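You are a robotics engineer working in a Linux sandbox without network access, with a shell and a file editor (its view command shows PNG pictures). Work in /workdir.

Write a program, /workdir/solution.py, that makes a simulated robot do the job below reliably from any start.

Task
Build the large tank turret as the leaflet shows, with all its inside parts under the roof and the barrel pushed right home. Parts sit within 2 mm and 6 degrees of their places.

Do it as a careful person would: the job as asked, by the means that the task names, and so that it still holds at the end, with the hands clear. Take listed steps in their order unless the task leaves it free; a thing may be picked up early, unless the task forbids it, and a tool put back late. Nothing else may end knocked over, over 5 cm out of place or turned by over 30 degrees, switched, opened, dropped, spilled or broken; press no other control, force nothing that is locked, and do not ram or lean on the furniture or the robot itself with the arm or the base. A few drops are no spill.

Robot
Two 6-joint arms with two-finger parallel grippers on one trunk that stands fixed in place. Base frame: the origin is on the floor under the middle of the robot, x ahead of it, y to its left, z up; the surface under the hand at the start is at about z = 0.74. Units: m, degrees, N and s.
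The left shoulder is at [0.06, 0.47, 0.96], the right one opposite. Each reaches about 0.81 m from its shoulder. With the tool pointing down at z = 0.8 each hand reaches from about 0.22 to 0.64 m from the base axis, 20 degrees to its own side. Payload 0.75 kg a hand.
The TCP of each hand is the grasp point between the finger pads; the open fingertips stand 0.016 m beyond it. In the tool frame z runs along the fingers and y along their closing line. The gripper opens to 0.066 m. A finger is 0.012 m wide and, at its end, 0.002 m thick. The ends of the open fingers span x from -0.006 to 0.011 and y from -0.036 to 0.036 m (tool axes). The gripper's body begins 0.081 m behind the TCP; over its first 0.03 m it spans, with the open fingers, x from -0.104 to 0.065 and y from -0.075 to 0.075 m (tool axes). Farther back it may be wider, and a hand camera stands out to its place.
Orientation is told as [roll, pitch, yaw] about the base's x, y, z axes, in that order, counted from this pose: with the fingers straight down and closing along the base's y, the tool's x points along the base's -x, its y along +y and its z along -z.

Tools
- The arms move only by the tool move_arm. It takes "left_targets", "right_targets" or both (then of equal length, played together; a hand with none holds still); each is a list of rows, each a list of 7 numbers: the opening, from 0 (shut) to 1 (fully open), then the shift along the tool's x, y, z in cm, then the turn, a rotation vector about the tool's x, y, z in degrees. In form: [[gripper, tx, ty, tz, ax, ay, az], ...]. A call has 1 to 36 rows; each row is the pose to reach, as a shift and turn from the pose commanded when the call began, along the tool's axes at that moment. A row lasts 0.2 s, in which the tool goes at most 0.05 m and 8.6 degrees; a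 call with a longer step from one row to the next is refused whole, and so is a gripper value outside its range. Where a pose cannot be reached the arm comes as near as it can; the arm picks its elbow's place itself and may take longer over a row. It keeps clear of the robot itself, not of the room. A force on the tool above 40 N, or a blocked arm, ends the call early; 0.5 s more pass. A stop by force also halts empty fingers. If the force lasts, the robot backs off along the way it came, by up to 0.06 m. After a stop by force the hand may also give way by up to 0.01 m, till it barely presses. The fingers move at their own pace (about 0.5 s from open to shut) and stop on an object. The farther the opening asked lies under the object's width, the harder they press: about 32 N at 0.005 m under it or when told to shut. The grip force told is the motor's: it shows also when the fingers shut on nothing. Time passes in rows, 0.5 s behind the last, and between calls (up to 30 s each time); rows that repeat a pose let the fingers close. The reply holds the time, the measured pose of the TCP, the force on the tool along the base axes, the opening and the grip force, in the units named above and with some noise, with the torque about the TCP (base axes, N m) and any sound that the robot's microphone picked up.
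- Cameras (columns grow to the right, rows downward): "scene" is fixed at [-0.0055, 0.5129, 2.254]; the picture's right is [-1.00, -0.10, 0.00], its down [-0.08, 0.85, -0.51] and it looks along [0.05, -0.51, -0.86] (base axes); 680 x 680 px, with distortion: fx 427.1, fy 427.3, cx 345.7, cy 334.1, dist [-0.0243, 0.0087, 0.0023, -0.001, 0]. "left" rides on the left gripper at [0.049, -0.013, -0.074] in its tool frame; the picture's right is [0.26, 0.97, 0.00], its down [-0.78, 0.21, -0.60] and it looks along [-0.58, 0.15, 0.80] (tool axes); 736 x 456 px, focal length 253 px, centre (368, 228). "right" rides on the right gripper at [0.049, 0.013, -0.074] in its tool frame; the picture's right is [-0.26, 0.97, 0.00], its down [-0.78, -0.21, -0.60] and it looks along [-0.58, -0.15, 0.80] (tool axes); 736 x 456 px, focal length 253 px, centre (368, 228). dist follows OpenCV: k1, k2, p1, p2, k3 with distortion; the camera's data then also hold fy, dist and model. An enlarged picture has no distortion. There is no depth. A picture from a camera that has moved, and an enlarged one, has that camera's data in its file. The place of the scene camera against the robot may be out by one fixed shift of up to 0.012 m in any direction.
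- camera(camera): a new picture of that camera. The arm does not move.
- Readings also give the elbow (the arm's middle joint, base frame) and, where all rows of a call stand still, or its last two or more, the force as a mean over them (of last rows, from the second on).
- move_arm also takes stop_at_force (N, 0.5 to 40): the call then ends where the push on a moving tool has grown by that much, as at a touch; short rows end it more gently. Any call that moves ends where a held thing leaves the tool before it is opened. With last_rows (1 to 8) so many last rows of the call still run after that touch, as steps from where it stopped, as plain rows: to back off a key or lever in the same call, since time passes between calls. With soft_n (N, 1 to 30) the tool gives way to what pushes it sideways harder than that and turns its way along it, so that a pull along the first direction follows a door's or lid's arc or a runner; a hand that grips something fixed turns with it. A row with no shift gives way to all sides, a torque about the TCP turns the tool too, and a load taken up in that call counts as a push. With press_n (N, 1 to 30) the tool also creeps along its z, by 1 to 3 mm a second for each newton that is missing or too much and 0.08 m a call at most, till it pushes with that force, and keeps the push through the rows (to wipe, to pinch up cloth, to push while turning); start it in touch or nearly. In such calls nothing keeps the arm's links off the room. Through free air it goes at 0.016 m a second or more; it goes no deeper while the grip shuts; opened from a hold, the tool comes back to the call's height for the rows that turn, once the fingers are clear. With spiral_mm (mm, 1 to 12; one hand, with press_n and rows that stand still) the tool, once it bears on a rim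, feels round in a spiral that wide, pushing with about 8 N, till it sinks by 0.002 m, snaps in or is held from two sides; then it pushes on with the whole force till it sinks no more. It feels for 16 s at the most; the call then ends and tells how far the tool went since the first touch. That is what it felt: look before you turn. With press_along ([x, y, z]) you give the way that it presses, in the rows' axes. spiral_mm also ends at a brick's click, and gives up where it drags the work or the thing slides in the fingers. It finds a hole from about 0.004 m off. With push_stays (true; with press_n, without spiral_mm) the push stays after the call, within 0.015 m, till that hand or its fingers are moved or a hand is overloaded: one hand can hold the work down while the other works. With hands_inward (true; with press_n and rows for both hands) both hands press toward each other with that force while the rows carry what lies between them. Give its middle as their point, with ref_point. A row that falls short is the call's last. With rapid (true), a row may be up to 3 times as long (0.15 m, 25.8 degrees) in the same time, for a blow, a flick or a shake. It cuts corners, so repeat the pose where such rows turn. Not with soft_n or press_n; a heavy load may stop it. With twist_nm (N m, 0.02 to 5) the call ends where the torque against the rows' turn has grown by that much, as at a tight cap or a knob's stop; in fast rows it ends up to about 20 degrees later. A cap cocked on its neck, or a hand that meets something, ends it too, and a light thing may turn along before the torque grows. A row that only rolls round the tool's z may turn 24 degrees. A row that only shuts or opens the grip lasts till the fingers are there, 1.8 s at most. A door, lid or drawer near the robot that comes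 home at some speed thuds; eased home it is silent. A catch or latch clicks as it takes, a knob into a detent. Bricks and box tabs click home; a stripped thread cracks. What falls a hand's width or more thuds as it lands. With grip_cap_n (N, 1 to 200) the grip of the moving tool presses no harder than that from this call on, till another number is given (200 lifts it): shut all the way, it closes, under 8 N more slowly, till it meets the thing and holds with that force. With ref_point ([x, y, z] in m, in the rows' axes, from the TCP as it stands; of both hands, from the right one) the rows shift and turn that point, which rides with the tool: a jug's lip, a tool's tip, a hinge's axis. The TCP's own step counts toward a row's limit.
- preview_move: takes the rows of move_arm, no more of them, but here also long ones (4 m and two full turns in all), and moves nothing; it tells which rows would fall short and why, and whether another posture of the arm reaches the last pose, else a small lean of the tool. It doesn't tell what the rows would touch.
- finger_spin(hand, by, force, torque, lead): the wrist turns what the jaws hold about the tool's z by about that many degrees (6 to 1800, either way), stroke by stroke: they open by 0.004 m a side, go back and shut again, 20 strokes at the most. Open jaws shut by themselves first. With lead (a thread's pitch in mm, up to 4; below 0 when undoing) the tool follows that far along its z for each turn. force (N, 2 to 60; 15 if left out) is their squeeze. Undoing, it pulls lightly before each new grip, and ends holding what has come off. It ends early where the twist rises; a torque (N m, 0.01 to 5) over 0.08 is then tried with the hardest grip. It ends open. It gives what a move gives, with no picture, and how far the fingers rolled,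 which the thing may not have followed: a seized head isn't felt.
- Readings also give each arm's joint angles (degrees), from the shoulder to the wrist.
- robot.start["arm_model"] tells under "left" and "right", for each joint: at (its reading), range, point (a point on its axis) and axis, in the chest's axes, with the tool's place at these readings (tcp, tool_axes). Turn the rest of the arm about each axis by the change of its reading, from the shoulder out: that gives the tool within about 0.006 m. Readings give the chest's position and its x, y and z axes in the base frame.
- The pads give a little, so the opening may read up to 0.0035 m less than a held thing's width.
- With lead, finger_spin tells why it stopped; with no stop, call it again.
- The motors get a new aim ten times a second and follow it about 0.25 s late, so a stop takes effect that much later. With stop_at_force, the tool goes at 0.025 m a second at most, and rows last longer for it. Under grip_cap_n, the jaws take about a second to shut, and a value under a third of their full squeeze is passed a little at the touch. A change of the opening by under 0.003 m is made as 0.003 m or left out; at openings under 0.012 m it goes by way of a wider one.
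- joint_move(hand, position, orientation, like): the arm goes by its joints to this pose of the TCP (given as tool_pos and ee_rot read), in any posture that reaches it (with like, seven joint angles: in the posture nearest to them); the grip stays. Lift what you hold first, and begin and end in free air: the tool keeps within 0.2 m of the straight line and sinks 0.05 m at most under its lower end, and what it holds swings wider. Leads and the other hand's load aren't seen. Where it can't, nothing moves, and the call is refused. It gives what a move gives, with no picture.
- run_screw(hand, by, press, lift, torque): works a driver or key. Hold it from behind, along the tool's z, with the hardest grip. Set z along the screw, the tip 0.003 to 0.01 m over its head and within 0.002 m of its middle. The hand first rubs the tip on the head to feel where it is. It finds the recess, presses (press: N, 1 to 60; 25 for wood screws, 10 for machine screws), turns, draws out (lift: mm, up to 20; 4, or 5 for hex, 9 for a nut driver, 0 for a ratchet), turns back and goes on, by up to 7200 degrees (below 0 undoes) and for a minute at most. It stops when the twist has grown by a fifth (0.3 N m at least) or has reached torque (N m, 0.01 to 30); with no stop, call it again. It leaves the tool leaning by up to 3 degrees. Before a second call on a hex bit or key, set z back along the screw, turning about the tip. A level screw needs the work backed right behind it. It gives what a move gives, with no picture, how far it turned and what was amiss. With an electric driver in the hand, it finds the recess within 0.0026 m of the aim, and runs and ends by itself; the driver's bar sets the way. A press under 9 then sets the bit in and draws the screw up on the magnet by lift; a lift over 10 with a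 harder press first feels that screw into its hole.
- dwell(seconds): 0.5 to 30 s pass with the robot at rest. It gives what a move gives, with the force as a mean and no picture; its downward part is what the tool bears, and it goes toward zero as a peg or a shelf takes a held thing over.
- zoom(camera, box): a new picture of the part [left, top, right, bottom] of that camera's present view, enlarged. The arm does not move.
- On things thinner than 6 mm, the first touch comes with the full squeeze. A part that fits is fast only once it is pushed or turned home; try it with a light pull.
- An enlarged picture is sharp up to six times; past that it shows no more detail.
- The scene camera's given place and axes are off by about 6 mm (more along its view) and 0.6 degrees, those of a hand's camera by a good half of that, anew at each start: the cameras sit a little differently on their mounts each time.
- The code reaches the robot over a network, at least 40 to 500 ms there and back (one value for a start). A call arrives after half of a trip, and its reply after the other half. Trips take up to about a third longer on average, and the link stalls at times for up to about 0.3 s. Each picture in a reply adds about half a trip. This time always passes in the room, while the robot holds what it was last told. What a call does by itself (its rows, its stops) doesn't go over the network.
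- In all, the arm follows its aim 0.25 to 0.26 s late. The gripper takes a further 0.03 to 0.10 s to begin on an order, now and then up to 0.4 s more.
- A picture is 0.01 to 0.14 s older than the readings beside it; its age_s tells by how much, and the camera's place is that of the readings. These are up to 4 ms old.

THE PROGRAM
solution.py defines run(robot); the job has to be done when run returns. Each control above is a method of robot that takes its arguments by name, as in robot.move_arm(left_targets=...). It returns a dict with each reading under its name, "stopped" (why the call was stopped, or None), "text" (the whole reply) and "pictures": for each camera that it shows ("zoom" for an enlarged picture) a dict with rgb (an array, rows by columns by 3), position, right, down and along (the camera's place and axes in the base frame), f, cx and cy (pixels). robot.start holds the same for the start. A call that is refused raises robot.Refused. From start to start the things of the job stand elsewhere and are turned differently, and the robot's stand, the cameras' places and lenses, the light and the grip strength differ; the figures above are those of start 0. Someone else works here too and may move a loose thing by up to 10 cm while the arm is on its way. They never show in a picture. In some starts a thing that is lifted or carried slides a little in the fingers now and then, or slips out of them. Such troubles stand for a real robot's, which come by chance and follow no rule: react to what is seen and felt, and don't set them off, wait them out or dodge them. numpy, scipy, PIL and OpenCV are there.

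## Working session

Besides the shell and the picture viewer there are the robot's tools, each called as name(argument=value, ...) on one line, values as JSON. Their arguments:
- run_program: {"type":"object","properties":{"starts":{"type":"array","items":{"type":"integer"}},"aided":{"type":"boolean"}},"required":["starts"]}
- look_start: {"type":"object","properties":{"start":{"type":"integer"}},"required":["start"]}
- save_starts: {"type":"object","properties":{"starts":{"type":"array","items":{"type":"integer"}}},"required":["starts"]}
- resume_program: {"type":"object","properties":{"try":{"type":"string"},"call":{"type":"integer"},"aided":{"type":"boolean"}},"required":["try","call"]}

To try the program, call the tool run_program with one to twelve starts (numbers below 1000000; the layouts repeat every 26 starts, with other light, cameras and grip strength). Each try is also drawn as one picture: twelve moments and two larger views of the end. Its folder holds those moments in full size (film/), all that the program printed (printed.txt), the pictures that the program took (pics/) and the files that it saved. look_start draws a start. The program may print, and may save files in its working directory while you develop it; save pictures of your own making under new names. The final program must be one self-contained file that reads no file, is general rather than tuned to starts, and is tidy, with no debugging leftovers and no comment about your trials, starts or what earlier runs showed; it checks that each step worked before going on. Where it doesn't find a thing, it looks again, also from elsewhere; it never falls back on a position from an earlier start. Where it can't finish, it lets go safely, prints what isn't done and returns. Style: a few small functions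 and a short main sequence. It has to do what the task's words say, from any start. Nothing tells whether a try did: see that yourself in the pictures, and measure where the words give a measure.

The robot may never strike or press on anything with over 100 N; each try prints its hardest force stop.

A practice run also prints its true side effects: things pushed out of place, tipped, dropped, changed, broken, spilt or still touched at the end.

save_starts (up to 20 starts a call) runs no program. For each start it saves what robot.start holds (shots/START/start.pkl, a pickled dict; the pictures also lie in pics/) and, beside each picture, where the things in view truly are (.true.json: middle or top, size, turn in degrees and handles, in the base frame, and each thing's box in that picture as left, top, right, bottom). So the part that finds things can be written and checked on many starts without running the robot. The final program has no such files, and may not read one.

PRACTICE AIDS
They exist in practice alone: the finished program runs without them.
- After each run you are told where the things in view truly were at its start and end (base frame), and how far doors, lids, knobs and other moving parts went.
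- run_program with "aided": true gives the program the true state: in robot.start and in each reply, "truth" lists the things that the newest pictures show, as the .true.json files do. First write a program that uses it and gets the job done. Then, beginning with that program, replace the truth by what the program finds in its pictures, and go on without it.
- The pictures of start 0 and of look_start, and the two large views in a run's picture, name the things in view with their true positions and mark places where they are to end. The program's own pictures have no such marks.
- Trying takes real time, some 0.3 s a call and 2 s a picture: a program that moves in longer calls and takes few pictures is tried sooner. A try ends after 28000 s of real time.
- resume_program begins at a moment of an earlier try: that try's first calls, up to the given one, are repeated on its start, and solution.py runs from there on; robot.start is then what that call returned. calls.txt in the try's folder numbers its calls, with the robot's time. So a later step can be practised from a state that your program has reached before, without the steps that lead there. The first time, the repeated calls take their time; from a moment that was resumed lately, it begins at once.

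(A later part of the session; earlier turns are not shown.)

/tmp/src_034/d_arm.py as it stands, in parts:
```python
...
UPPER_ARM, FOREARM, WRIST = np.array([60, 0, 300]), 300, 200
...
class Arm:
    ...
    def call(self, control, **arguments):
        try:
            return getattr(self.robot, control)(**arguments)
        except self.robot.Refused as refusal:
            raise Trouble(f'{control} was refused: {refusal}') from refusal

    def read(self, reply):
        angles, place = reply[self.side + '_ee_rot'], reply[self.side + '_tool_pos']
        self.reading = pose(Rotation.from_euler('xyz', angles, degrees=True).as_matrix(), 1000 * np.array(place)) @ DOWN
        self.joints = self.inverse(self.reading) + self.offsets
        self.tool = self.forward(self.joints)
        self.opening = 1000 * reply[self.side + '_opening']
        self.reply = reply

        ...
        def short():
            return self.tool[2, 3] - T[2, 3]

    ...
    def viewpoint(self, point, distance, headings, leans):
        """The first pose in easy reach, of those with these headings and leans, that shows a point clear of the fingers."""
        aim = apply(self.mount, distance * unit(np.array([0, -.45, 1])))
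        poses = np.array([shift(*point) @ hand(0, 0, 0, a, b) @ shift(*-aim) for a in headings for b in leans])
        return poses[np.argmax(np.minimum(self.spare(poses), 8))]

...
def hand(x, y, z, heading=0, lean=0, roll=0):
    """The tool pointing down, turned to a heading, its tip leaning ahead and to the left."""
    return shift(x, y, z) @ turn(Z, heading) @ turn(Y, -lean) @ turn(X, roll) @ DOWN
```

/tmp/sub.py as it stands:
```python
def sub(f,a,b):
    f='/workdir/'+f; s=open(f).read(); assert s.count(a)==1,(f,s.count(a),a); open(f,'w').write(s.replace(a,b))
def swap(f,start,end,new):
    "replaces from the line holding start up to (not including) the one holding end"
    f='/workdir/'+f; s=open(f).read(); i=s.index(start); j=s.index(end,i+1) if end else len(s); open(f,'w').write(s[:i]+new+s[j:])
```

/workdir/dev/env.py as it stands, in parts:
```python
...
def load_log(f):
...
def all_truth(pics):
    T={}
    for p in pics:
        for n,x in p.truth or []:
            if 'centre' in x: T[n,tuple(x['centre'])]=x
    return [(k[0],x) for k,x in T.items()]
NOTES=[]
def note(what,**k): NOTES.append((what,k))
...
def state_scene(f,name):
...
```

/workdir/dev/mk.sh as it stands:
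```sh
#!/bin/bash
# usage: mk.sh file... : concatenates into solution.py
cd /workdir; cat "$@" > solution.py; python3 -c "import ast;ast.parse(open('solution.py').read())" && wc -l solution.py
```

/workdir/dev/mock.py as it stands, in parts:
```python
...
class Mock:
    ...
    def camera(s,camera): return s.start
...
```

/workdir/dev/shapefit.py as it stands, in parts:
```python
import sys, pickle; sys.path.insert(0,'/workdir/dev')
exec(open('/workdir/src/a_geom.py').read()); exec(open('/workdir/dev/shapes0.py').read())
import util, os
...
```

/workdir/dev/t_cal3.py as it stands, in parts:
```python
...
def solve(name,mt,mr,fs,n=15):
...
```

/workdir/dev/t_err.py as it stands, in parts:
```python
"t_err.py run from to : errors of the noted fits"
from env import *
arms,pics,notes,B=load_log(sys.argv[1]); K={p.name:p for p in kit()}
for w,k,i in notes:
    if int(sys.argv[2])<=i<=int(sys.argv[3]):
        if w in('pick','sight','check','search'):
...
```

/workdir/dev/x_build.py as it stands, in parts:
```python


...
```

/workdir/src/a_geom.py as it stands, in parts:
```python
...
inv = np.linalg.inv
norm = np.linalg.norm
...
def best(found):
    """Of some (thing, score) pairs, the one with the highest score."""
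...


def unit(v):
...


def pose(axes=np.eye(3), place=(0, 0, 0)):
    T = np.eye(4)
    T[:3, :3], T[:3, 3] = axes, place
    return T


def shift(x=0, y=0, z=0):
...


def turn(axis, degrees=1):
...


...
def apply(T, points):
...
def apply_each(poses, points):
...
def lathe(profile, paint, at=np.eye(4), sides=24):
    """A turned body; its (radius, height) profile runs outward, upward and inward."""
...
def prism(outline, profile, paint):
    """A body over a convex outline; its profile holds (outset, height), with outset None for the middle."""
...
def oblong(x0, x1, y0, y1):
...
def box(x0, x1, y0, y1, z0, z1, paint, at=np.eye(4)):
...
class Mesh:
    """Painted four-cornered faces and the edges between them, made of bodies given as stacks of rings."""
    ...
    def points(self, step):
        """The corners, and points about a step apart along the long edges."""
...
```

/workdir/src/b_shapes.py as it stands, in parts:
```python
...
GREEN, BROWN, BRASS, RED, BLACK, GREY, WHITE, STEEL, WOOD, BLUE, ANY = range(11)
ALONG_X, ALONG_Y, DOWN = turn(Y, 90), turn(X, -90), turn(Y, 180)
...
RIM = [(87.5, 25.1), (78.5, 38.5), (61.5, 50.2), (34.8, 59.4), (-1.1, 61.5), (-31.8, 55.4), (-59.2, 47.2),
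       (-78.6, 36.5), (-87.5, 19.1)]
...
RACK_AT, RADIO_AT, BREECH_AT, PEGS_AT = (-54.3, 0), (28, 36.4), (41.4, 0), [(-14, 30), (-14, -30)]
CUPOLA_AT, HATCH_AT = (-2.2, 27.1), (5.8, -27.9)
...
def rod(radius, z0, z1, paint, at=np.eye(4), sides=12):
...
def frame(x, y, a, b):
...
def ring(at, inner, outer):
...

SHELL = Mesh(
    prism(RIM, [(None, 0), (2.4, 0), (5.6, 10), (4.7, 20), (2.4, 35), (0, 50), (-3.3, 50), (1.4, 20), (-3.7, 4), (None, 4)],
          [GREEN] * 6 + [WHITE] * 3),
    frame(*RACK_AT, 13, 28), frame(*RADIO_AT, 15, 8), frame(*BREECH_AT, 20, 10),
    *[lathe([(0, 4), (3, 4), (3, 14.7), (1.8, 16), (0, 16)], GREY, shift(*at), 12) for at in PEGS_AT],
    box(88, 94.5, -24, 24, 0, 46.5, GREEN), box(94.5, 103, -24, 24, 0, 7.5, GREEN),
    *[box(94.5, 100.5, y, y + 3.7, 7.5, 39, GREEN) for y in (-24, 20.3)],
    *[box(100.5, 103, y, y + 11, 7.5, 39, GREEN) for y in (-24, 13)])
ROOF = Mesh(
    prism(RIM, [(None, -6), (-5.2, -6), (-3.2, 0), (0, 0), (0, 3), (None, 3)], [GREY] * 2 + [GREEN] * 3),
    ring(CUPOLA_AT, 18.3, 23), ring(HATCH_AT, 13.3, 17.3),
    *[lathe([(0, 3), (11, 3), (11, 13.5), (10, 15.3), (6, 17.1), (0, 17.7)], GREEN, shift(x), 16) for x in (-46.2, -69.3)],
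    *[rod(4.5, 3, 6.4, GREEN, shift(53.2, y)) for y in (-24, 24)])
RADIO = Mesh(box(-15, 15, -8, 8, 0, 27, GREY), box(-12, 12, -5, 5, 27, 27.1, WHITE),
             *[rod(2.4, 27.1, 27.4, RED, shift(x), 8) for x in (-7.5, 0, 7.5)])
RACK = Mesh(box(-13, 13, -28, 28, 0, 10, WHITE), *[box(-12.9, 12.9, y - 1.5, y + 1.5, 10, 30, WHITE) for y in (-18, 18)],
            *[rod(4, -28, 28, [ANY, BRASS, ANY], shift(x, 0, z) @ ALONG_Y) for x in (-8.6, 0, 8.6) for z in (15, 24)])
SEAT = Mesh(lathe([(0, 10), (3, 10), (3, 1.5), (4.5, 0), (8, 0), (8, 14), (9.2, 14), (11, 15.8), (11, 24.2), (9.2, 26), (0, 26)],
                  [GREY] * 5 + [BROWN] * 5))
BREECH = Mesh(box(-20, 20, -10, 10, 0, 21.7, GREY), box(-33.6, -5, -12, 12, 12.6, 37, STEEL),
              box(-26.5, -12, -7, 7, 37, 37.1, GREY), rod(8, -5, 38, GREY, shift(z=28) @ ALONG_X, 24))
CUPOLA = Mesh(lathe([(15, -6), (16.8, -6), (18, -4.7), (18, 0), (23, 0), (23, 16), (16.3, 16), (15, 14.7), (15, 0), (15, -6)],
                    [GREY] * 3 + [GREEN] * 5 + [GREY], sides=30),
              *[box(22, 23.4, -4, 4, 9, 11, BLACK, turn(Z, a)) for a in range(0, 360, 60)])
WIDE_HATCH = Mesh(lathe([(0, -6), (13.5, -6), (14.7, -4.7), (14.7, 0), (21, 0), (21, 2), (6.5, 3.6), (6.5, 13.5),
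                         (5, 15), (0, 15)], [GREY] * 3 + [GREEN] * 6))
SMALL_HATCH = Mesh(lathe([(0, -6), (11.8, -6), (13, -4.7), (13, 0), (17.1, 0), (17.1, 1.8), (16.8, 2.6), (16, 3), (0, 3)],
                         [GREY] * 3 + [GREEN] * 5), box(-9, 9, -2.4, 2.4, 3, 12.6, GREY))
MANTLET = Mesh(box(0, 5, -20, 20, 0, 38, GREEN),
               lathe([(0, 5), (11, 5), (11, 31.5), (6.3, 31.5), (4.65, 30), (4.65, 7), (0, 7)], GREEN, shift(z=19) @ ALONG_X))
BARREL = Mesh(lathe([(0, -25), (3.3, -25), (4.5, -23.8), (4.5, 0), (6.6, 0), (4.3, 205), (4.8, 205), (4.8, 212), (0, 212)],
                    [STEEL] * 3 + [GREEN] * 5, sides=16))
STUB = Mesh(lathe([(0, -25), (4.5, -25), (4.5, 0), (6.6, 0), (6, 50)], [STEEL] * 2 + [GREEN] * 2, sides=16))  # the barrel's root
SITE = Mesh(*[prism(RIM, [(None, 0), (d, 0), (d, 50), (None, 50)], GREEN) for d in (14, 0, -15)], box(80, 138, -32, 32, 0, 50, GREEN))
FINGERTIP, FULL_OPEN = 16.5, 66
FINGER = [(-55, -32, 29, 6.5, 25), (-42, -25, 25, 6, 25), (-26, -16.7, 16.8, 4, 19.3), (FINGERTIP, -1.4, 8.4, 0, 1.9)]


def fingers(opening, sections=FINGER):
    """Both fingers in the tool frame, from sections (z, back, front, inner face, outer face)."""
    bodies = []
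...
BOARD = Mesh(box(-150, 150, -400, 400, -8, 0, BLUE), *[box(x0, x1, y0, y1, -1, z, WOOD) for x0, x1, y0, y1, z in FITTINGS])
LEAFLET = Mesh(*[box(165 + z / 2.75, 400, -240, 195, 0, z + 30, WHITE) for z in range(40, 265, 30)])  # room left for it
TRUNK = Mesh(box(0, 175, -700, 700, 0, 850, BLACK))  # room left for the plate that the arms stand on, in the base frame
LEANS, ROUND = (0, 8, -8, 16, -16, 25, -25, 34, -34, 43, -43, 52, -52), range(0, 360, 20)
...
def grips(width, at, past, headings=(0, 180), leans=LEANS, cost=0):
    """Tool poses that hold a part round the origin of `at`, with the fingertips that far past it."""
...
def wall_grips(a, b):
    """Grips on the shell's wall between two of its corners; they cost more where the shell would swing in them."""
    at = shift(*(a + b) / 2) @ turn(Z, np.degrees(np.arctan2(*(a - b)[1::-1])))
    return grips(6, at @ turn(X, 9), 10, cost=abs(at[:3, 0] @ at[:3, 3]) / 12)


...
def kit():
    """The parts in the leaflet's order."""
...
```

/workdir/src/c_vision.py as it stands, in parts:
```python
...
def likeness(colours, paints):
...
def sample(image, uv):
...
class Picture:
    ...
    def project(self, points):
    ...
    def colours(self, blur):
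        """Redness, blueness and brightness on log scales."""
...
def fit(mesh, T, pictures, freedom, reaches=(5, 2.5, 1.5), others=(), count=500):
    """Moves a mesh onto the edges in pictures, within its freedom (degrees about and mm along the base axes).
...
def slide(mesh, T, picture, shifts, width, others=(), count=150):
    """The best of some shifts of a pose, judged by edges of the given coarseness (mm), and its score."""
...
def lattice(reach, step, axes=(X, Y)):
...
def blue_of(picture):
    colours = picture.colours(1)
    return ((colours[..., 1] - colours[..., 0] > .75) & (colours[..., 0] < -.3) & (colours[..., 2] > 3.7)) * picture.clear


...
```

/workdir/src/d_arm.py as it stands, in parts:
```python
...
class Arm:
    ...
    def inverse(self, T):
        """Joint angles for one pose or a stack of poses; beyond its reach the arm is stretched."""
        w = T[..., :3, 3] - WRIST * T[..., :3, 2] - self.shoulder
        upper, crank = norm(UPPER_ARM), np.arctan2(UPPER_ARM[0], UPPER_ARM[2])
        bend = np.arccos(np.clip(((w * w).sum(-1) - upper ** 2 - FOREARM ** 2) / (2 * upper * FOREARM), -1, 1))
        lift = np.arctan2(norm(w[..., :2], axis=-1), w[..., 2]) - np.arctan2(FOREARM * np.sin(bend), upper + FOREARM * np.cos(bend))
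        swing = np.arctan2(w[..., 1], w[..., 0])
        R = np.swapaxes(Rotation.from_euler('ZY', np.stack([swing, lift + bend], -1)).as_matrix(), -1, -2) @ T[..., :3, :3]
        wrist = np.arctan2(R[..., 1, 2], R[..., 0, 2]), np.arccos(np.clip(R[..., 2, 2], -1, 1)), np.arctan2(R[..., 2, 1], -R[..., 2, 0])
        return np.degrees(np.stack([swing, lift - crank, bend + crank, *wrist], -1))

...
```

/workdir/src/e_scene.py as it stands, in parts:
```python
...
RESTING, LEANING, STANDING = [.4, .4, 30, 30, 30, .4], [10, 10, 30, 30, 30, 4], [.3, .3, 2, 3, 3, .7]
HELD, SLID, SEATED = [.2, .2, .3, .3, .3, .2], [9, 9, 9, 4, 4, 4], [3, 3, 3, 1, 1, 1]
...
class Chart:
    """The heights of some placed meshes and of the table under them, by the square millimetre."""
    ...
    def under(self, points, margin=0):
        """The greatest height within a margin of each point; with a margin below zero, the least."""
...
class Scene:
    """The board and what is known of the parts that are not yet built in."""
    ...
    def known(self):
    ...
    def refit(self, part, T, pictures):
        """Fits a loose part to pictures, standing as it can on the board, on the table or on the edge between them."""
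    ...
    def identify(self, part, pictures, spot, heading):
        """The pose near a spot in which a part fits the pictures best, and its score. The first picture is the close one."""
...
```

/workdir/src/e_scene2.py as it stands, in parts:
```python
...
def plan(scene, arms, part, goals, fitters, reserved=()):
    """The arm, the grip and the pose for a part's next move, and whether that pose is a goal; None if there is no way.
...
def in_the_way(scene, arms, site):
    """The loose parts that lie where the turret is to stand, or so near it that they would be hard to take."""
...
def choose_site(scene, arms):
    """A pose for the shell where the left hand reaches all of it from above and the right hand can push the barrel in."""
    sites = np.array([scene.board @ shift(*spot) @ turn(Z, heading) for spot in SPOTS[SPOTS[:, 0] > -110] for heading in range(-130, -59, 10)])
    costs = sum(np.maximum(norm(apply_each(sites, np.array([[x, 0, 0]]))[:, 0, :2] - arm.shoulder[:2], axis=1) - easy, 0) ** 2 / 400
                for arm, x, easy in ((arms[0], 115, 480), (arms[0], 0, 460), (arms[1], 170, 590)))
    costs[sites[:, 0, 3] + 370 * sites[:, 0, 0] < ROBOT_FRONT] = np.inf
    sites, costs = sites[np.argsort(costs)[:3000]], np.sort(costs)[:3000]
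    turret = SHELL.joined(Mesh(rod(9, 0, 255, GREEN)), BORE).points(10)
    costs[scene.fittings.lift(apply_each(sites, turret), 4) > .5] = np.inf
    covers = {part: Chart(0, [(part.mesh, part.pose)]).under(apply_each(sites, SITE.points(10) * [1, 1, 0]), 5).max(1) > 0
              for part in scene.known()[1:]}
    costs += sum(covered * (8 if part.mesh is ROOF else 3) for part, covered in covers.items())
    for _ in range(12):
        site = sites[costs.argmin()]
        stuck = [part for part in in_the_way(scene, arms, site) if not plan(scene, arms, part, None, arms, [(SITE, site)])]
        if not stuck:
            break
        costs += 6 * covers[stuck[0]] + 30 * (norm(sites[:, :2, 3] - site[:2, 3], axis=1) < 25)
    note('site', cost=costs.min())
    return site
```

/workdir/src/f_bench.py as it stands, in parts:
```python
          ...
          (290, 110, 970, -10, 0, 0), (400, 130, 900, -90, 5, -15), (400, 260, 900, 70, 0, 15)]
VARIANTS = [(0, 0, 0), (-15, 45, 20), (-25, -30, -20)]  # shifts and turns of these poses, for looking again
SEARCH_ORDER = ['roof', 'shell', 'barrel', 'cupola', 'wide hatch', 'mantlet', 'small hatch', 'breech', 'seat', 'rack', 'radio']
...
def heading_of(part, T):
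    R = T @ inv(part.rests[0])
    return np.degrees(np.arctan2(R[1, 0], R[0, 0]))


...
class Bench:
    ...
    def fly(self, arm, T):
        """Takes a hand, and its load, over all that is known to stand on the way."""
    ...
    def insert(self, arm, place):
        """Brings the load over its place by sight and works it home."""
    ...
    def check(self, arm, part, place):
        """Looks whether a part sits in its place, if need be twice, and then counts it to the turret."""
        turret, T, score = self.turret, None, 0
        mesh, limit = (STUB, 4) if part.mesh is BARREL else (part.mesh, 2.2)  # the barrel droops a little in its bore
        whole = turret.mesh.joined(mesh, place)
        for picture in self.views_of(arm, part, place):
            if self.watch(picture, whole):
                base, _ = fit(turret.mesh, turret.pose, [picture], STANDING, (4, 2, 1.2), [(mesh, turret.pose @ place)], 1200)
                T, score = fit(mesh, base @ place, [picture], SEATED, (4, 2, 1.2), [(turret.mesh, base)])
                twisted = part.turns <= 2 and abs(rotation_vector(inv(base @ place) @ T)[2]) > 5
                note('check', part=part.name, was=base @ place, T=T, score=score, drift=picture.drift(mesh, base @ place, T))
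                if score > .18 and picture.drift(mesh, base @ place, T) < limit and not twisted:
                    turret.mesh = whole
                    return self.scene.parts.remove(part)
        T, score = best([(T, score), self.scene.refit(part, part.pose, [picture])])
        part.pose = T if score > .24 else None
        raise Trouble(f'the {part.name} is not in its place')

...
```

```bash
cd /workdir/dev; cat > t_id.py <<'EOF'
"t_id.py run idx... : identify again at logged searches"
from env import *
f=sys.argv[1]; arms,pics,notes,B=load_log(f); T0=all_truth(pics[:14])
parts=kit(); S=Scene(B,parts)
for w,k,i in notes:
    if w=='search':
        if str(i) in sys.argv[2:]:
            for name in {k['part'],k['best']}:
                p=[p for p in parts if p.name==name and p.pose is None][0]; t0=time.time()
                T,s=S.identify(p,[pics[i]]+pics[:14],k['spot'],k['heading']); c=apply(T,p.mesh.middle)
                n,x=min([(n,x) for n,x in T0 if 'centre' in x],key=lambda t:norm(1000*np.array(t[1]['centre'])[:2]-c[:2]))
                print(i,name,round(s,2),'was',round(k['score'],2),n,(c-1000*np.array(x['centre'])).round(1),'tilt',round(np.degrees(np.arccos(T[2,2]))),x['tilt'],'yaw',round(np.degrees(np.arctan2(T[1,0],T[0,0]))),x['yaw'],round(time.time()-t0))
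        if k['score']>.22:
            q=[p for p in parts if p.name==k['best'] and p.pose is None]
            if q: q[0].pose=k['T']
EOF
python3 t_id.py ../runs/036_start40 24 25; python3 t_id.py ../runs/036_start46 19; python3 t_err.py ../runs/036_start46 59 62; python3 t_err.py ../runs/036_start41 95 97
```

```text
24 radio 0.33 was 0.29 rack [-4.3 10.3 -6.4] tilt 90 0 yaw 142 52.0 1
24 rack 0.39 was 0.29 rack [5.9 1.9 0.5] tilt 1 0 yaw 52 52.0 2
25 rack 0.37 was 0.23 rack [6.  2.1 0.7] tilt 1 0 yaw 52 52.0 2
19 mantlet 0.54 was 0.25 mantlet [-1.4 -4.8 -0.4] tilt 16 16 yaw -89 -88.0 2
check 59 breech l [371.1 154.7 770.1] err [ 3.1 -4.3  0.1] tilt 1.0 yaw -113 (0, -113.0) 0.56 lean 1
   plan 7.1
pick 60 mantlet r [ 445.  -157.5  763.1] err [-1.  -4.5  0.1] tilt 15.7 yaw -89 (16, -88.0) 0.78 lean 7
   plan 11.4
pick 61 mantlet r [ 440.5 -168.7  776.3] err [ -5.5 -15.7  13.3] tilt 16.0 yaw -85 (16, -88.0) 0.29 lean 16
   plan 9.3
pick 62 mantlet r [ 444.1 -168.8  776.8] err [ -1.9 -15.8  13.8] tilt 90.0 yaw -89 (16, -88.0) 0.3 lean 16
   plan inf
   plan inf
   plan inf
   plan inf
   plan inf
   plan inf
   plan inf
   plan inf
   plan inf
sight 95 wide hatch l [464.5 172.  843.1] err [ 2.5 -2.  -0.9] tilt 0.1 yaw -22 (0, 136.0) 0.49 lean 16
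sight 96 wide hatch l [464.7 171.4 835.2] err [ 2.7 -1.6 -0.8] tilt 0.6 yaw -21 (1, 137.0) 0.44 lean 16
   short -1.3
check 97 wide hatch l [465.1 170.6 826.5] err [ 2.1 -0.4  1.5] tilt 1.0 yaw -21 (0, 137.0) 0.51 lean 15
   plan inf
   plan inf
   plan inf
   plan inf
   plan inf
   plan inf
   plan inf
   plan inf
   plan inf
```

```bash
cd /workdir/dev; cat > /tmp/t1.py <<'EOF'
import sys; sys.path.insert(0,'/workdir/dev')
from env import *
f='../runs/036_start46'
arms,pics,notes,B=load_log(f); _,S,res=state_scene(f,'mantlet'); p=[q for q in S.parts if q.name=='mantlet'][0]
for w,k,i in notes:
    if w=='pick' and i in (60,61):
        T,s=S.refit(p,k['was'],[pics[i]]); print(i,apply(k['was'],p.mesh.middle).round(1),apply(T,p.mesh.middle).round(1),round(s,2))
f='../runs/036_start41'
arms,S,res=state_scene(f,'barrel'); p=S.parts[-1]; print(p.name,p.pose.round(2))
for lee in (0,1,2,3):
    p.leeway=lee; m=plan(S,arms,p,S.parts[0].pose@p.places,arms[1:],res); print(lee,NOTES[-1], m and (m[0].side,m[1],m[3],p.grips[m[1]][:3,3].round()))
EOF
python3 /tmp/t1.py
```

```text
60 [ 441.  -160.3  776.2] [ 445.  -157.6  762.8] 0.78
61 [ 445.  -157.5  763.1] [ 444.4 -156.2  763.3] 0.7
barrel [[   0.      1.     -0.    423.7 ]
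 [   0.     -0.     -1.   -110.4 ]
 [  -1.      0.     -0.    764.86]
 [   0.      0.      0.      1.  ]]
0 ('plan', {'part': 'barrel', 'total': np.float64(9.1289358335618)}) ('right', np.int64(111), np.True_, array([-13.,   0.,  56.]))
1 ('plan', {'part': 'barrel', 'total': np.float64(9.1289358335618)}) ('right', np.int64(111), np.True_, array([-13.,   0.,  56.]))
2 ('plan', {'part': 'barrel', 'total': np.float64(9.1289358335618)}) ('right', np.int64(111), np.True_, array([-13.,   0.,  56.]))
3 ('plan', {'part': 'barrel', 'total': np.float64(9.1289358335618)}) ('right', np.int64(111), np.True_, array([-13.,   0.,  56.]))
```

```bash
cd /workdir; cp -r src /tmp/src_036b; grep -n '.\{121,\}' src/*.py | grep -v "note(" | cut -c1-60 | wc -l;  grep -n '.\{121,\}' src/*.py | grep -v "note("; python3 -m pyflakes --version; python3 - <<'EOF'
import re,glob
s=''.join(open(f).read() for f in sorted(glob.glob('/workdir/src/*.py')))
s='\n'.join(l for l in s.split('\n') if not l.strip().startswith('note('))
import collections
c=collections.Counter(re.findall(r'[A-Za-z_]\w*',s))
names=set(re.findall(r'def (\w+)',s))|set(re.findall(r'\b([A-Z_]{3,})\b',s))|set(re.findall(r'self\.(\w+)',s))
print([n for n in names if c[n]<2])
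EOF
```

```text
53
src/b_shapes.py:22:    return prism(oblong(x - a, x + a, y - b, y + b), [(.3, 4), (2.1, 4), (2.1, 10.5), (1.8, 10.5), (.3, 8.5), (.3, 4)], GREY)
src/b_shapes.py:30:    prism(RIM, [(None, 0), (2.4, 0), (5.6, 10), (4.7, 20), (2.4, 35), (0, 50), (-3.3, 50), (1.4, 20), (-3.7, 4), (None, 4)],
src/b_shapes.py:40:    *[lathe([(0, 3), (11, 3), (11, 13.5), (10, 15.3), (6, 17.1), (0, 17.7)], GREEN, shift(x), 16) for x in (-46.2, -69.3)],
src/b_shapes.py:44:RACK = Mesh(box(-13, 13, -28, 28, 0, 10, WHITE), *[box(-12.9, 12.9, y - 1.5, y + 1.5, 10, 30, WHITE) for y in (-18, 18)],
src/b_shapes.py:46:SEAT = Mesh(lathe([(0, 10), (3, 10), (3, 1.5), (4.5, 0), (8, 0), (8, 14), (9.2, 14), (11, 15.8), (11, 24.2), (9.2, 26), (0, 26)],
src/b_shapes.py:50:CUPOLA = Mesh(lathe([(15, -6), (16.8, -6), (18, -4.7), (18, 0), (23, 0), (23, 16), (16.3, 16), (15, 14.7), (15, 0), (15, -6)],
src/b_shapes.py:55:SMALL_HATCH = Mesh(lathe([(0, -6), (11.8, -6), (13, -4.7), (13, 0), (17.1, 0), (17.1, 1.8), (16.8, 2.6), (16, 3), (0, 3)],
src/b_shapes.py:58:               lathe([(0, 5), (11, 5), (11, 31.5), (6.3, 31.5), (4.65, 30), (4.65, 7), (0, 7)], GREEN, shift(z=19) @ ALONG_X))
src/b_shapes.py:59:BARREL = Mesh(lathe([(0, -25), (3.3, -25), (4.5, -23.8), (4.5, 0), (6.6, 0), (4.3, 205), (4.8, 205), (4.8, 212), (0, 212)],
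src/b_shapes.py:61:STUB = Mesh(lathe([(0, -25), (4.5, -25), (4.5, 0), (6.6, 0), (6, 50)], [STEEL] * 2 + [GREEN] * 2, sides=16))  # the barrel's root
src/b_shapes.py:62:SITE = Mesh(*[prism(RIM, [(None, 0), (d, 0), (d, 50), (None, 50)], GREEN) for d in (14, 0, -15)], box(80, 138, -32, 32, 0, 50, GREEN))
src/b_shapes.py:88:# Fixed on the board, in its frame: the cradle's four blocks, the mantlet's stand, the barrel's notched rests and the label.
src/b_shapes.py:91:            *[(x0, x1, y, y + 16, z) for y in (-103, -239) for x0, x1, z in ((-125, -120, 18), (-120, -104, 10.5), (-104, -99, 18))],
src/b_shapes.py:93:BOARD = Mesh(box(-150, 150, -400, 400, -8, 0, BLUE), *[box(x0, x1, y0, y1, -1, z, WOOD) for x0, x1, y0, y1, z in FITTINGS])
src/b_shapes.py:116:    return not ((z < FINGERTIP + .3) & (x > back - 1.2) & (x < front + 1.2) & (np.abs(y) > width / 2 + inner + 1.2)).any()
src/b_shapes.py:122:    `turns` counts the ways round that it fits, `sink` is how deep it goes in, and `ups` point up when it lies at rest."""
src/b_shapes.py:147:        ups = np.array([(T @ inv(self.places[0]) @ place @ inv(rest))[:3, 2] for place in self.places for rest in self.rests])
src/b_shapes.py:168:             + [g for a in range(-130, 131, 20) for g in grips(16, shift(28, 0, 28) @ turn(X, a), 4, leans=LEANS[:9], cost=2)]),
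src/b_shapes.py:171:             + [g for a in (-90, -45, -20, 20, 45, 90) for g in grips(22, shift(21, 0, 19) @ turn(X, a), 6, leans=LEANS[:7], cost=2)]
src/b_shapes.py:178:             grips(5, shift(z=9), 4) + grips(18, shift(z=9), 4, (90, 270), cost=.5) + grips(5, shift(z=10.5), 3.5, cost=1)
src/b_shapes.py:187:             [g for z, heading, cost in ((45, 180, 0), (58, 180, 3), (90, 180, 20), (45, 0, 20))  # heading 180 shows the spigot
src/c_vision.py:82:        """Points on the visible edges of a mesh: their places, normals in the picture, paints on both sides, spacing."""
src/c_vision.py:149:            x = np.linalg.solve(J.T * pulls.sum(1) @ J + np.diag(1 / np.square(freedom)), J.T @ (pulls * offsets).sum(1))
src/c_vision.py:209:    return ((colours[..., 1] - colours[..., 0] > .75) & (colours[..., 0] < -.3) & (colours[..., 2] > 3.7)) * picture.clear
src/c_vision.py:217:    rim = (np.abs(warmth + .15) < .55) * cv2.dilate(blue, np.ones((5, 5))) * cv2.dilate(wood, np.ones((5, 5))) * picture.clear
src/c_vision.py:232:    votes = sum(sample((2. * blue_of(p) - 1) * p.clear, p.project(ground)) * (unit(p.camera[:3, 3] - ground)[..., 2] > .5)
src/d_arm.py:38:        return elbow @ shift(z=FOREARM) @ pose(Rotation.from_euler('ZYZ', q[3:], degrees=True).as_matrix()) @ shift(z=WRIST)
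src/d_arm.py:45:        lift = np.arctan2(norm(w[..., :2], axis=-1), w[..., 2]) - np.arctan2(FOREARM * np.sin(bend), upper + FOREARM * np.cos(bend))
src/d_arm.py:47:        R = np.swapaxes(Rotation.from_euler('ZY', np.stack([swing, lift + bend], -1)).as_matrix(), -1, -2) @ T[..., :3, :3]
src/d_arm.py:48:        wrist = np.arctan2(R[..., 1, 2], R[..., 0, 2]), np.arccos(np.clip(R[..., 2, 2], -1, 1)), np.arctan2(R[..., 2, 1], -R[..., 2, 0])
src/d_arm.py:132:        circles = np.c_[np.zeros((12, 3)), .65 * np.cos(a) / max(np.sin(np.radians(q[4])), .5), .65 * np.sin(a), twist * np.sin(1.4 * a)]
src/d_arm.py:136:        """Goes down to a pose, wiggling where the tool is held back if a twist is given; returns how far it stays short."""
src/d_arm.py:168:        self.read(self.call('joint_move', hand=self.side, position=(T[:3, 3] / 1000).tolist(), orientation=angles.tolist(),
src/d_arm.py:184:        """The first pose in easy reach, of those with these headings and leans, that shows a point clear of the fingers."""
src/d_arm.py:196:    return pose(Rotation.from_matrix(np.array([data['right'], data['down'], data['along']]).T).as_matrix(), 1000 * np.array(data['position']))
src/e_scene.py:77:            maps = np.dstack([np.max([likeness(colours, paint) for paint in paints], 0) for paints in (part.colours, [WOOD, BLUE])])
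src/e_scene.py:86:        own *= cv2.morphologyEx(ground, cv2.MORPH_CLOSE, np.ones((size + 20,) * 2))  # leaves out mats, leaflet and floor
src/e_scene.py:106:        return part is not turret and turret.pose is not None and Chart(0, [(turret.mesh, turret.pose)]).under(apply(T, part.points), -2).max() > 0
src/e_scene.py:131:        """The pose near a spot in which a part fits the pictures best, and its score. The first picture is the close one."""
src/e_scene.py:135:            headings = np.arange(0, 360 / (part.turns if abs(rest[2, 2]) > .999 else 1), min(15, 240 / part.mesh.radius))
src/e_scene2.py:6:SPOTS = lattice(380, 10)[np.abs(lattice(380, 10)[:, 0] + 15) < 115]  # where things may be set down, in the board's frame
src/e_scene2.py:87:    """A pose for the shell where the left hand reaches all of it from above and the right hand can push the barrel in."""
src/e_scene2.py:88:    sites = np.array([scene.board @ shift(*spot) @ turn(Z, heading) for spot in SPOTS[SPOTS[:, 0] > -110] for heading in range(-130, -59, 10)])
src/e_scene2.py:89:    costs = sum(np.maximum(norm(apply_each(sites, np.array([[x, 0, 0]]))[:, 0, :2] - arm.shoulder[:2], axis=1) - easy, 0) ** 2 / 400
src/e_scene2.py:95:    covers = {part: Chart(0, [(part.mesh, part.pose)]).under(apply_each(sites, SITE.points(10) * [1, 1, 0]), 5).max(1) > 0
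src/e_scene2.py:100:        stuck = [part for part in in_the_way(scene, arms, site) if not plan(scene, arms, part, None, arms, [(SITE, site)])]
src/f_bench.py:5:# Poses of the left hand (mirrored for the right) that show the table: x, y, z, heading, lean, roll. The first is the parking pose.
src/f_bench.py:9:SEARCH_ORDER = ['roof', 'shell', 'barrel', 'cupola', 'wide hatch', 'mantlet', 'small hatch', 'breech', 'seat', 'rack', 'radio']
src/f_bench.py:17:    return [hand(x, y * arm.sign, z, heading * arm.sign, lean, roll * arm.sign) for x, y, z, heading, lean, roll in SURVEY]
src/f_bench.py:85:        self.fly(arm, arm.viewpoint(point, 220, [np.degrees(np.arctan2(*(point - arm.shoulder)[1::-1]))], range(0, 55, 5)))
src/f_bench.py:172:            moved, _ = best(slide(mesh, start @ turn(Z, a), picture, lattice(24, 2), 1.5, others, 600) for a in range(-12, 13, 2))
src/f_bench.py:200:        T, score = best(fit(BARREL, tool @ turn(Y, a) @ arm.held, pictures, SLID, (7, 4, 2, 1.2), others) for a in (0, -8, 8))
src/f_bench.py:338:                base, _ = fit(turret.mesh, turret.pose, [picture], STANDING, (4, 2, 1.2), [(mesh, turret.pose @ place)], 1200)
['MORPH_CLOSE', 'MORPH_ELLIPSE', 'BORDER_REPLICATE', 'MORPH_OPEN', 'INTER_LINEAR', 'ZYZ']
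python3.13: No module named pyflakes
```

```bash
cd /workdir; cat /tmp/sub.py; cat > /tmp/tidy.py <<'EOF'
import sys; sys.path.insert(0,'/tmp')
from sub import sub, swap
b='src/b_shapes.py'
sub(b,"""    return prism(oblong(x - a, x + a, y - b, y + b), [(.3, 4), (2.1, 4), (2.1, 10.5), (1.8, 10.5), (.3, 8.5), (.3, 4)], GREY)
""","""    profile = [(.3, 4), (2.1, 4), (2.1, 10.5), (1.8, 10.5), (.3, 8.5), (.3, 4)]
    return prism(oblong(x - a, x + a, y - b, y + b), profile, GREY)
""")
swap(b,"SHELL = Mesh(","FINGERTIP, FULL_OPEN","""SHELL = Mesh(
    prism(RIM, [(None, 0), (2.4, 0), (5.6, 10), (4.7, 20), (2.4, 35), (0, 50), (-3.3, 50), (1.4, 20), (-3.7, 4),
                (None, 4)], [GREEN] * 6 + [WHITE] * 3),
    frame(*RACK_AT, 13, 28), frame(*RADIO_AT, 15, 8), frame(*BREECH_AT, 20, 10),
    *[lathe([(0, 4), (3, 4), (3, 14.7), (1.8, 16), (0, 16)], GREY, shift(*at), 12) for at in PEGS_AT],
    box(88, 94.5, -24, 24, 0, 46.5, GREEN), box(94.5, 103, -24, 24, 0, 7.5, GREEN),
    *[box(94.5, 100.5, y, y + 3.7, 7.5, 39, GREEN) for y in (-24, 20.3)],
    *[box(100.5, 103, y, y + 11, 7.5, 39, GREEN) for y in (-24, 13)])
ROOF = Mesh(
    prism(RIM, [(None, -6), (-5.2, -6), (-3.2, 0), (0, 0), (0, 3), (None, 3)], [GREY] * 2 + [GREEN] * 3),
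    ring(CUPOLA_AT, 18.3, 23), ring(HATCH_AT, 13.3, 17.3),
    *[lathe([(0, 3), (11, 3), (11, 13.5), (10, 15.3), (6, 17.1), (0, 17.7)], GREEN, shift(x), 16)
      for x in (-46.2, -69.3)],
    *[rod(4.5, 3, 6.4, GREEN, shift(53.2, y)) for y in (-24, 24)])
RADIO = Mesh(
    box(-15, 15, -8, 8, 0, 27, GREY), box(-12, 12, -5, 5, 27, 27.1, WHITE),
    *[rod(2.4, 27.1, 27.4, RED, shift(x), 8) for x in (-7.5, 0, 7.5)])
RACK = Mesh(
    box(-13, 13, -28, 28, 0, 10, WHITE), *[box(-12.9, 12.9, y - 1.5, y + 1.5, 10, 30, WHITE) for y in (-18, 18)],
    *[rod(4, -28, 28, [ANY, BRASS, ANY], shift(x, 0, z) @ ALONG_Y) for x in (-8.6, 0, 8.6) for z in (15, 24)])
SEAT = Mesh(
    lathe([(0, 10), (3, 10), (3, 1.5), (4.5, 0), (8, 0), (8, 14), (9.2, 14), (11, 15.8), (11, 24.2), (9.2, 26),
           (0, 26)], [GREY] * 5 + [BROWN] * 5))
BREECH = Mesh(
    box(-20, 20, -10, 10, 0, 21.7, GREY), box(-33.6, -5, -12, 12, 12.6, 37, STEEL),
    box(-26.5, -12, -7, 7, 37, 37.1, GREY), rod(8, -5, 38, GREY, shift(z=28) @ ALONG_X, 24))
CUPOLA = Mesh(
    lathe([(15, -6), (16.8, -6), (18, -4.7), (18, 0), (23, 0), (23, 16), (16.3, 16), (15, 14.7), (15, 0), (15, -6)],
          [GREY] * 3 + [GREEN] * 5 + [GREY], sides=30),
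    *[box(22, 23.4, -4, 4, 9, 11, BLACK, turn(Z, a)) for a in range(0, 360, 60)])
WIDE_HATCH = Mesh(
    lathe([(0, -6), (13.5, -6), (14.7, -4.7), (14.7, 0), (21, 0), (21, 2), (6.5, 3.6), (6.5, 13.5), (5, 15), (0, 15)],
          [GREY] * 3 + [GREEN] * 6))
SMALL_HATCH = Mesh(
    lathe([(0, -6), (11.8, -6), (13, -4.7), (13, 0), (17.1, 0), (17.1, 1.8), (16.8, 2.6), (16, 3), (0, 3)],
          [GREY] * 3 + [GREEN] * 5),
    box(-9, 9, -2.4, 2.4, 3, 12.6, GREY))
MANTLET = Mesh(
    box(0, 5, -20, 20, 0, 38, GREEN),
    lathe([(0, 5), (11, 5), (11, 31.5), (6.3, 31.5), (4.65, 30), (4.65, 7), (0, 7)], GREEN, shift(z=19) @ ALONG_X))
BARREL = Mesh(
    lathe([(0, -25), (3.3, -25), (4.5, -23.8), (4.5, 0), (6.6, 0), (4.3, 205), (4.8, 205), (4.8, 212), (0, 212)],
          [STEEL] * 3 + [GREEN] * 5, sides=16))
BARREL_ROOT = Mesh(lathe([(0, -25), (4.5, -25), (4.5, 0), (6.6, 0), (6, 50)], [STEEL] * 2 + [GREEN] * 2, sides=16))
SITE = Mesh(  # the room that the turret needs while it is built
    *[prism(RIM, [(None, 0), (d, 0), (d, 50), (None, 50)], GREEN) for d in (14, 0, -15)],
    box(80, 138, -32, 32, 0, 50, GREEN))
""")
swap(b,"# Fixed on the board","LEAFLET =","""# Fixed on the board, in its frame, as (x0, x1, y0, y1, height).
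FITTINGS = [(-24, -11, 29, 69, 9), (121, 134, 29, 69, 9), (35, 75, 144, 158, 9), (35, 75, -62, -48, 9),  # the cradle
            (-66, -14, -131, -114, 14), (-49, -30, -151, -137, 14),  # the mantlet's stand
            *[(x0, x1, y, y + 16, z) for y in (-103, -239)  # the barrel's notched rests
              for x0, x1, z in ((-125, -120, 18), (-120, -104, 10.5), (-104, -99, 18))],
            (-149, -131, 214, 378, 0)]  # the label
BOARD = Mesh(box(-150, 150, -400, 400, -8, 0, BLUE), *[box(*sides, -1, z, WOOD) for *sides, z in FITTINGS])
""")
sub(b,"""    return not ((z < FINGERTIP + .3) & (x > back - 1.2) & (x < front + 1.2) & (np.abs(y) > width / 2 + inner + 1.2)).any()
""","""    between_pads = (z < FINGERTIP + .3) & (x > back - 1.2) & (x < front + 1.2)
    return not (between_pads & (np.abs(y) > width / 2 + inner + 1.2)).any()
""")
sub(b,"""    `turns` counts the ways round that it fits, `sink` is how deep it goes in, and `ups` point up when it lies at rest.\"\"\"
""","""    `turns` counts the ways round that it fits, `sink` is how deep it goes in, and `ups` are the directions that
    may point up when it lies at rest.\"\"\"
""")
sub(b,"""        ups = np.array([(T @ inv(self.places[0]) @ place @ inv(rest))[:3, 2] for place in self.places for rest in self.rests])
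""","""        alike = T @ inv(self.places[0]) @ self.places
        ups = np.array([(P @ inv(rest))[:3, 2] for P in alike for rest in self.rests])
""")
sub(b,"""             + [g for a in range(-130, 131, 20) for g in grips(16, shift(28, 0, 28) @ turn(X, a), 4, leans=LEANS[:9], cost=2)]),
""","""             + [g for a in range(-130, 131, 20)
                for g in grips(16, shift(28, 0, 28) @ turn(X, a), 4, leans=LEANS[:9], cost=2)]),
""")
sub(b,"""             + [g for a in (-90, -45, -20, 20, 45, 90) for g in grips(22, shift(21, 0, 19) @ turn(X, a), 6, leans=LEANS[:7], cost=2)]
""","""             + [g for a in (-90, -45, -20, 20, 45, 90)
                for g in grips(22, shift(21, 0, 19) @ turn(X, a), 6, leans=LEANS[:7], cost=2)]
""")
sub(b,"""             grips(5, shift(z=9), 4) + grips(18, shift(z=9), 4, (90, 270), cost=.5) + grips(5, shift(z=10.5), 3.5, cost=1)
             + grips(34""","""             grips(5, shift(z=9), 4) + grips(18, shift(z=9), 4, (90, 270), cost=.5)
             + grips(5, shift(z=10.5), 3.5, cost=1) + grips(34""")
sub(b,"""             [g for z, heading, cost in ((45, 180, 0), (58, 180, 3), (90, 180, 20), (45, 0, 20))  # heading 180 shows the spigot
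              for a in range(-30, 31, 10)
""","""             [g for z, heading, cost in ((45, 180, 0), (58, 180, 3), (90, 180, 20), (45, 0, 20))
              for a in range(-30, 31, 10)  # at heading 180 the hand's camera sees the spigot
""")
c='src/c_vision.py'
sub(c,'"""Points on the visible edges of a mesh: their places, normals in the picture, paints on both sides, spacing."""','"""Points on a mesh\'s visible edges: their places, normals in the picture, paints on both sides, spacing."""')
sub(c,"""            x = np.linalg.solve(J.T * pulls.sum(1) @ J + np.diag(1 / np.square(freedom)), J.T @ (pulls * offsets).sum(1))
""","""            stiffness = J.T * pulls.sum(1) @ J + np.diag(1 / np.square(freedom))
            x = np.linalg.solve(stiffness, J.T @ (pulls * offsets).sum(1))
""")
sub(c,"""    colours = picture.colours(1)
    return ((colours[..., 1] - colours[..., 0] > .75) & (colours[..., 0] < -.3) & (colours[..., 2] > 3.7)) * picture.clear
""","""    redness, blueness, brightness = np.moveaxis(picture.colours(1), 2, 0)
    return ((blueness - redness > .75) & (redness < -.3) & (brightness > 3.7)) * picture.clear
""")
sub(c,"""    rim = (np.abs(warmth + .15) < .55) * cv2.dilate(blue, np.ones((5, 5))) * cv2.dilate(wood, np.ones((5, 5))) * picture.clear
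""","""    near_both = cv2.dilate(blue, np.ones((5, 5))) * cv2.dilate(wood, np.ones((5, 5)))
    rim = (np.abs(warmth + .15) < .55) * near_both * picture.clear
""")
sub(c,"""    votes = sum(sample((2. * blue_of(p) - 1) * p.clear, p.project(ground)) * (unit(p.camera[:3, 3] - ground)[..., 2] > .5)
                for p in pictures)
""","""    votes = sum(sample((2. * blue_of(p) - 1) * p.clear, p.project(ground))
                * (unit(p.camera[:3, 3] - ground)[..., 2] > .5) for p in pictures)
""")
d='src/d_arm.py'
sub(d,"""        return elbow @ shift(z=FOREARM) @ pose(Rotation.from_euler('ZYZ', q[3:], degrees=True).as_matrix()) @ shift(z=WRIST)
""","""        wrist = pose(Rotation.from_euler('ZYZ', q[3:], degrees=True).as_matrix())
        return elbow @ shift(z=FOREARM) @ wrist @ shift(z=WRIST)
""")
swap(d,"        lift = np.arctan2(norm(w","        return np.degrees(np.stack([swing","""        fold = np.arctan2(FOREARM * np.sin(bend), upper + FOREARM * np.cos(bend))
        swing, lift = np.arctan2(w[..., 1], w[..., 0]), np.arctan2(norm(w[..., :2], axis=-1), w[..., 2]) - fold
        forearm = Rotation.from_euler('ZY', np.stack([swing, lift + bend], -1)).as_matrix()
        R = np.swapaxes(forearm, -1, -2) @ T[..., :3, :3]
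        wrist = (np.arctan2(R[..., 1, 2], R[..., 0, 2]), np.arccos(np.clip(R[..., 2, 2], -1, 1)),
                 np.arctan2(R[..., 2, 1], -R[..., 2, 0]))
""")
sub(d,"""        circles = np.c_[np.zeros((12, 3)), .65 * np.cos(a) / max(np.sin(np.radians(q[4])), .5), .65 * np.sin(a), twist * np.sin(1.4 * a)]
""","""        lever = max(np.sin(np.radians(q[4])), .5)
        circles = np.c_[np.zeros((12, 3)), .65 * np.cos(a) / lever, .65 * np.sin(a), twist * np.sin(1.4 * a)]
""")
sub(d,'"""Goes down to a pose, wiggling where the tool is held back if a twist is given; returns how far it stays short."""','"""Goes down to a pose and returns how far it stays short. Given a twist, it wiggles where it is held back."""')
sub(d,"""        self.read(self.call('joint_move', hand=self.side, position=(T[:3, 3] / 1000).tolist(), orientation=angles.tolist(),
                            like=np.insert(q, 2, 0).tolist()))
""","""        self.read(self.call('joint_move', hand=self.side, position=(T[:3, 3] / 1000).tolist(),
                            orientation=angles.tolist(), like=np.insert(q, 2, 0).tolist()))
""")
sub(d,'"""The first pose in easy reach, of those with these headings and leans, that shows a point clear of the fingers."""','"""Of the poses with these headings and leans that show a point, the first in easy reach."""')
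sub(d,"""    return pose(Rotation.from_matrix(np.array([data['right'], data['down'], data['along']]).T).as_matrix(), 1000 * np.array(data['position']))
""","""    axes = Rotation.from_matrix(np.array([data['right'], data['down'], data['along']]).T).as_matrix()
    return pose(axes, 1000 * np.array(data['position']))
""")
e='src/e_scene.py'
sub(e,"""            maps = np.dstack([np.max([likeness(colours, paint) for paint in paints], 0) for paints in (part.colours, [WOOD, BLUE])])
""","""            maps = np.dstack([np.max([likeness(colours, paint) for paint in paints], 0)
                              for paints in (part.colours, [WOOD, BLUE])])
""")
sub(e,"  # leaves out mats, leaflet and floor","  # only what lies on board or table")
sub(e,"""        return part is not turret and turret.pose is not None and Chart(0, [(turret.mesh, turret.pose)]).under(apply(T, part.points), -2).max() > 0
""","""        if part is turret or turret.pose is None:
            return False
        return Chart(0, [(turret.mesh, turret.pose)]).under(apply(T, part.points), -2).max() > 0
""")
sub(e,'"""The pose near a spot in which a part fits the pictures best, and its score. The first picture is the close one."""','"""The pose near a spot in which a part fits the pictures (a close one first) best, and its score."""')
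sub(e,"""            headings = np.arange(0, 360 / (part.turns if abs(rest[2, 2]) > .999 else 1), min(15, 240 / part.mesh.radius))
""","""            period = 360 / part.turns if abs(rest[2, 2]) > .999 else 360
            headings = np.arange(0, period, min(15, 240 / part.mesh.radius))
""")
g='src/e_scene2.py'
sub(g,"""SPOTS = lattice(380, 10)[np.abs(lattice(380, 10)[:, 0] + 15) < 115]  # where things may be set down, in the board's frame
""","""# Where things may be set down, in the board's frame.
SPOTS = lattice(380, 10)[np.abs(lattice(380, 10)[:, 0] + 15) < 115]
""")
swap(g,'    """A pose for the shell where','    costs[sites[:, 0, 3] + 370','''    """A pose for the shell where the left hand reaches all of it and the right hand can push the barrel in."""
    sites = np.array([scene.board @ shift(*spot) @ turn(Z, heading)
                      for spot in SPOTS[SPOTS[:, 0] > -110] for heading in range(-130, -59, 10)])
    costs = 0
    for arm, x, easy in ((arms[0], 115, 480), (arms[0], 0, 460), (arms[1], 170, 590)):
        reach = norm((sites @ shift(x))[:, :2, 3] - arm.shoulder[:2], axis=1)
        costs += np.maximum(reach - easy, 0) ** 2 / 400
''')
sub(g,"""    covers = {part: Chart(0, [(part.mesh, part.pose)]).under(apply_each(sites, SITE.points(10) * [1, 1, 0]), 5).max(1) > 0
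              for part in scene.known()[1:]}
""","""    footprints = apply_each(sites, SITE.points(10) * [1, 1, 0])
    covers = {part: Chart(0, [(part.mesh, part.pose)]).under(footprints, 5).max(1) > 0 for part in scene.known()[1:]}
""")
sub(g,"""        stuck = [part for part in in_the_way(scene, arms, site) if not plan(scene, arms, part, None, arms, [(SITE, site)])]
""","""        stuck = [p for p in in_the_way(scene, arms, site) if not plan(scene, arms, p, None, arms, [(SITE, site)])]
""")
f='src/f_bench.py'
swap(f,"# Poses of the left hand (mirrored","VARIANTS","""# Poses of the left hand (mirrored for the right) that show the table: x, y, z, heading, lean, roll.
# The first is also where a hand is parked.
SURVEY = [(260, 380, 970, 0, 0, 0), (400, 340, 970, 0, 12, 0), (480, 300, 970, -10, 26, 0), (460, 100, 970, 0, 25, 0),
          (290, 110, 970, -10, 0, 0), (400, 130, 900, -90, 5, -15), (400, 260, 900, 70, 0, 15)]
""")
sub(f,"""SEARCH_ORDER = ['roof', 'shell', 'barrel', 'cupola', 'wide hatch', 'mantlet', 'small hatch', 'breech', 'seat', 'rack', 'radio']
""","""SEARCH_ORDER = ['roof', 'shell', 'barrel', 'cupola', 'wide hatch', 'mantlet', 'small hatch', 'breech', 'seat', 'rack',
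                'radio']
""")
sub(f,"""    return [hand(x, y * arm.sign, z, heading * arm.sign, lean, roll * arm.sign) for x, y, z, heading, lean, roll in SURVEY]
""","""    return [hand(*row) for row in np.multiply(SURVEY, [1, arm.sign, 1, arm.sign, 1, arm.sign])]
""")
sub(f,"""        self.fly(arm, arm.viewpoint(point, 220, [np.degrees(np.arctan2(*(point - arm.shoulder)[1::-1]))], range(0, 55, 5)))
""","""        self.fly(arm, arm.viewpoint(point, 220, [bearing(point - arm.shoulder)], range(0, 55, 5)))
""")
sub(f,"""    R = T @ inv(part.rests[0])
    return np.degrees(np.arctan2(R[1, 0], R[0, 0]))
""","""    return bearing((T @ inv(part.rests[0]))[:3, 0])
""")
sub(b,"turn(Z, np.degrees(np.arctan2(*(a - b)[1::-1])))","turn(Z, bearing(a - b))")
sub('src/a_geom.py',"""def pose(axes""","""def bearing(v):
    return np.degrees(np.arctan2(v[1], v[0]))


def pose(axes""")
sub(f,"""            moved, _ = best(slide(mesh, start @ turn(Z, a), picture, lattice(24, 2), 1.5, others, 600) for a in range(-12, 13, 2))
""","""            moved, _ = best(slide(mesh, start @ turn(Z, a), picture, lattice(24, 2), 1.5, others, 600)
                            for a in range(-12, 13, 2))
""")
sub(f,"""        T, score = best(fit(BARREL, tool @ turn(Y, a) @ arm.held, pictures, SLID, (7, 4, 2, 1.2), others) for a in (0, -8, 8))
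""","""        T, score = best(fit(BARREL, tool @ turn(Y, a) @ arm.held, pictures, SLID, (7, 4, 2, 1.2), others)
                        for a in (0, -8, 8))
""")
sub(f,"""                base, _ = fit(turret.mesh, turret.pose, [picture], STANDING, (4, 2, 1.2), [(mesh, turret.pose @ place)], 1200)
""","""                others = [(mesh, turret.pose @ place)]
                base, _ = fit(turret.mesh, turret.pose, [picture], STANDING, (4, 2, 1.2), others, 1200)
""")
sub(f,"""(STUB, 4) if part.mesh is BARREL else (part.mesh, 2.2)  # the barrel droops a little in its bore""","""(BARREL_ROOT, 4) if part.mesh is BARREL else (part.mesh, 2.2)  # the barrel droops in its bore""")
EOF
python3 /tmp/tidy.py; grep -n '.\{121,\}' src/*.py | grep -v "note("; grep -rn STUB src dev | head; cd dev; time python3 t_plan.py 3
```

```text
def sub(f,a,b):
    f='/workdir/'+f; s=open(f).read(); assert s.count(a)==1,(f,s.count(a),a); open(f,'w').write(s.replace(a,b))
def swap(f,start,end,new):
    "replaces from the line holding start up to (not including) the one holding end"
    f='/workdir/'+f; s=open(f).read(); i=s.index(start); j=s.index(end,i+1) if end else len(s); open(f,'w').write(s[:i]+new+s[j:])
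dev/t_check.py:4:STUB = Mesh(lathe([(0, -25), (4.5, -25), (4.5, 0), (6.6, 0), (6, 50)], [STEEL] * 2 + [GREEN] * 2, sides=16))
dev/t_check.py:17:            p=pics[i]; mesh=STUB if part.mesh is BARREL else part.mesh; out+=f' | {part.name[0]}'
3 board [485.   0.] site [385. 210.] -110 cost 3.0 | clear rack L0>0/w26; shell L12>12/w6; rack L0>0/w26; radio L34>34/w30(10) L16>16/w30; seat L0>0/w22; seat L8>8/w22; breec L0>0/w24; mantl R18>18/w40(14) L16>0/w22; roof L0>0/w24; small R16>16/w18(9) L16>16/w5; cupol R16>16/w46(8) L16>16/w46; wide  R16>16/w13(7) L16>16/w13; barre R9>8/w12; 33 s
real	0m33.748s
user	0m32.480s
sys	0m1.401s
```

```bash
cd /workdir; dev/mk.sh src/*.py dev/logger.py dev/x_build.py
```

```text
1601 solution.py
```

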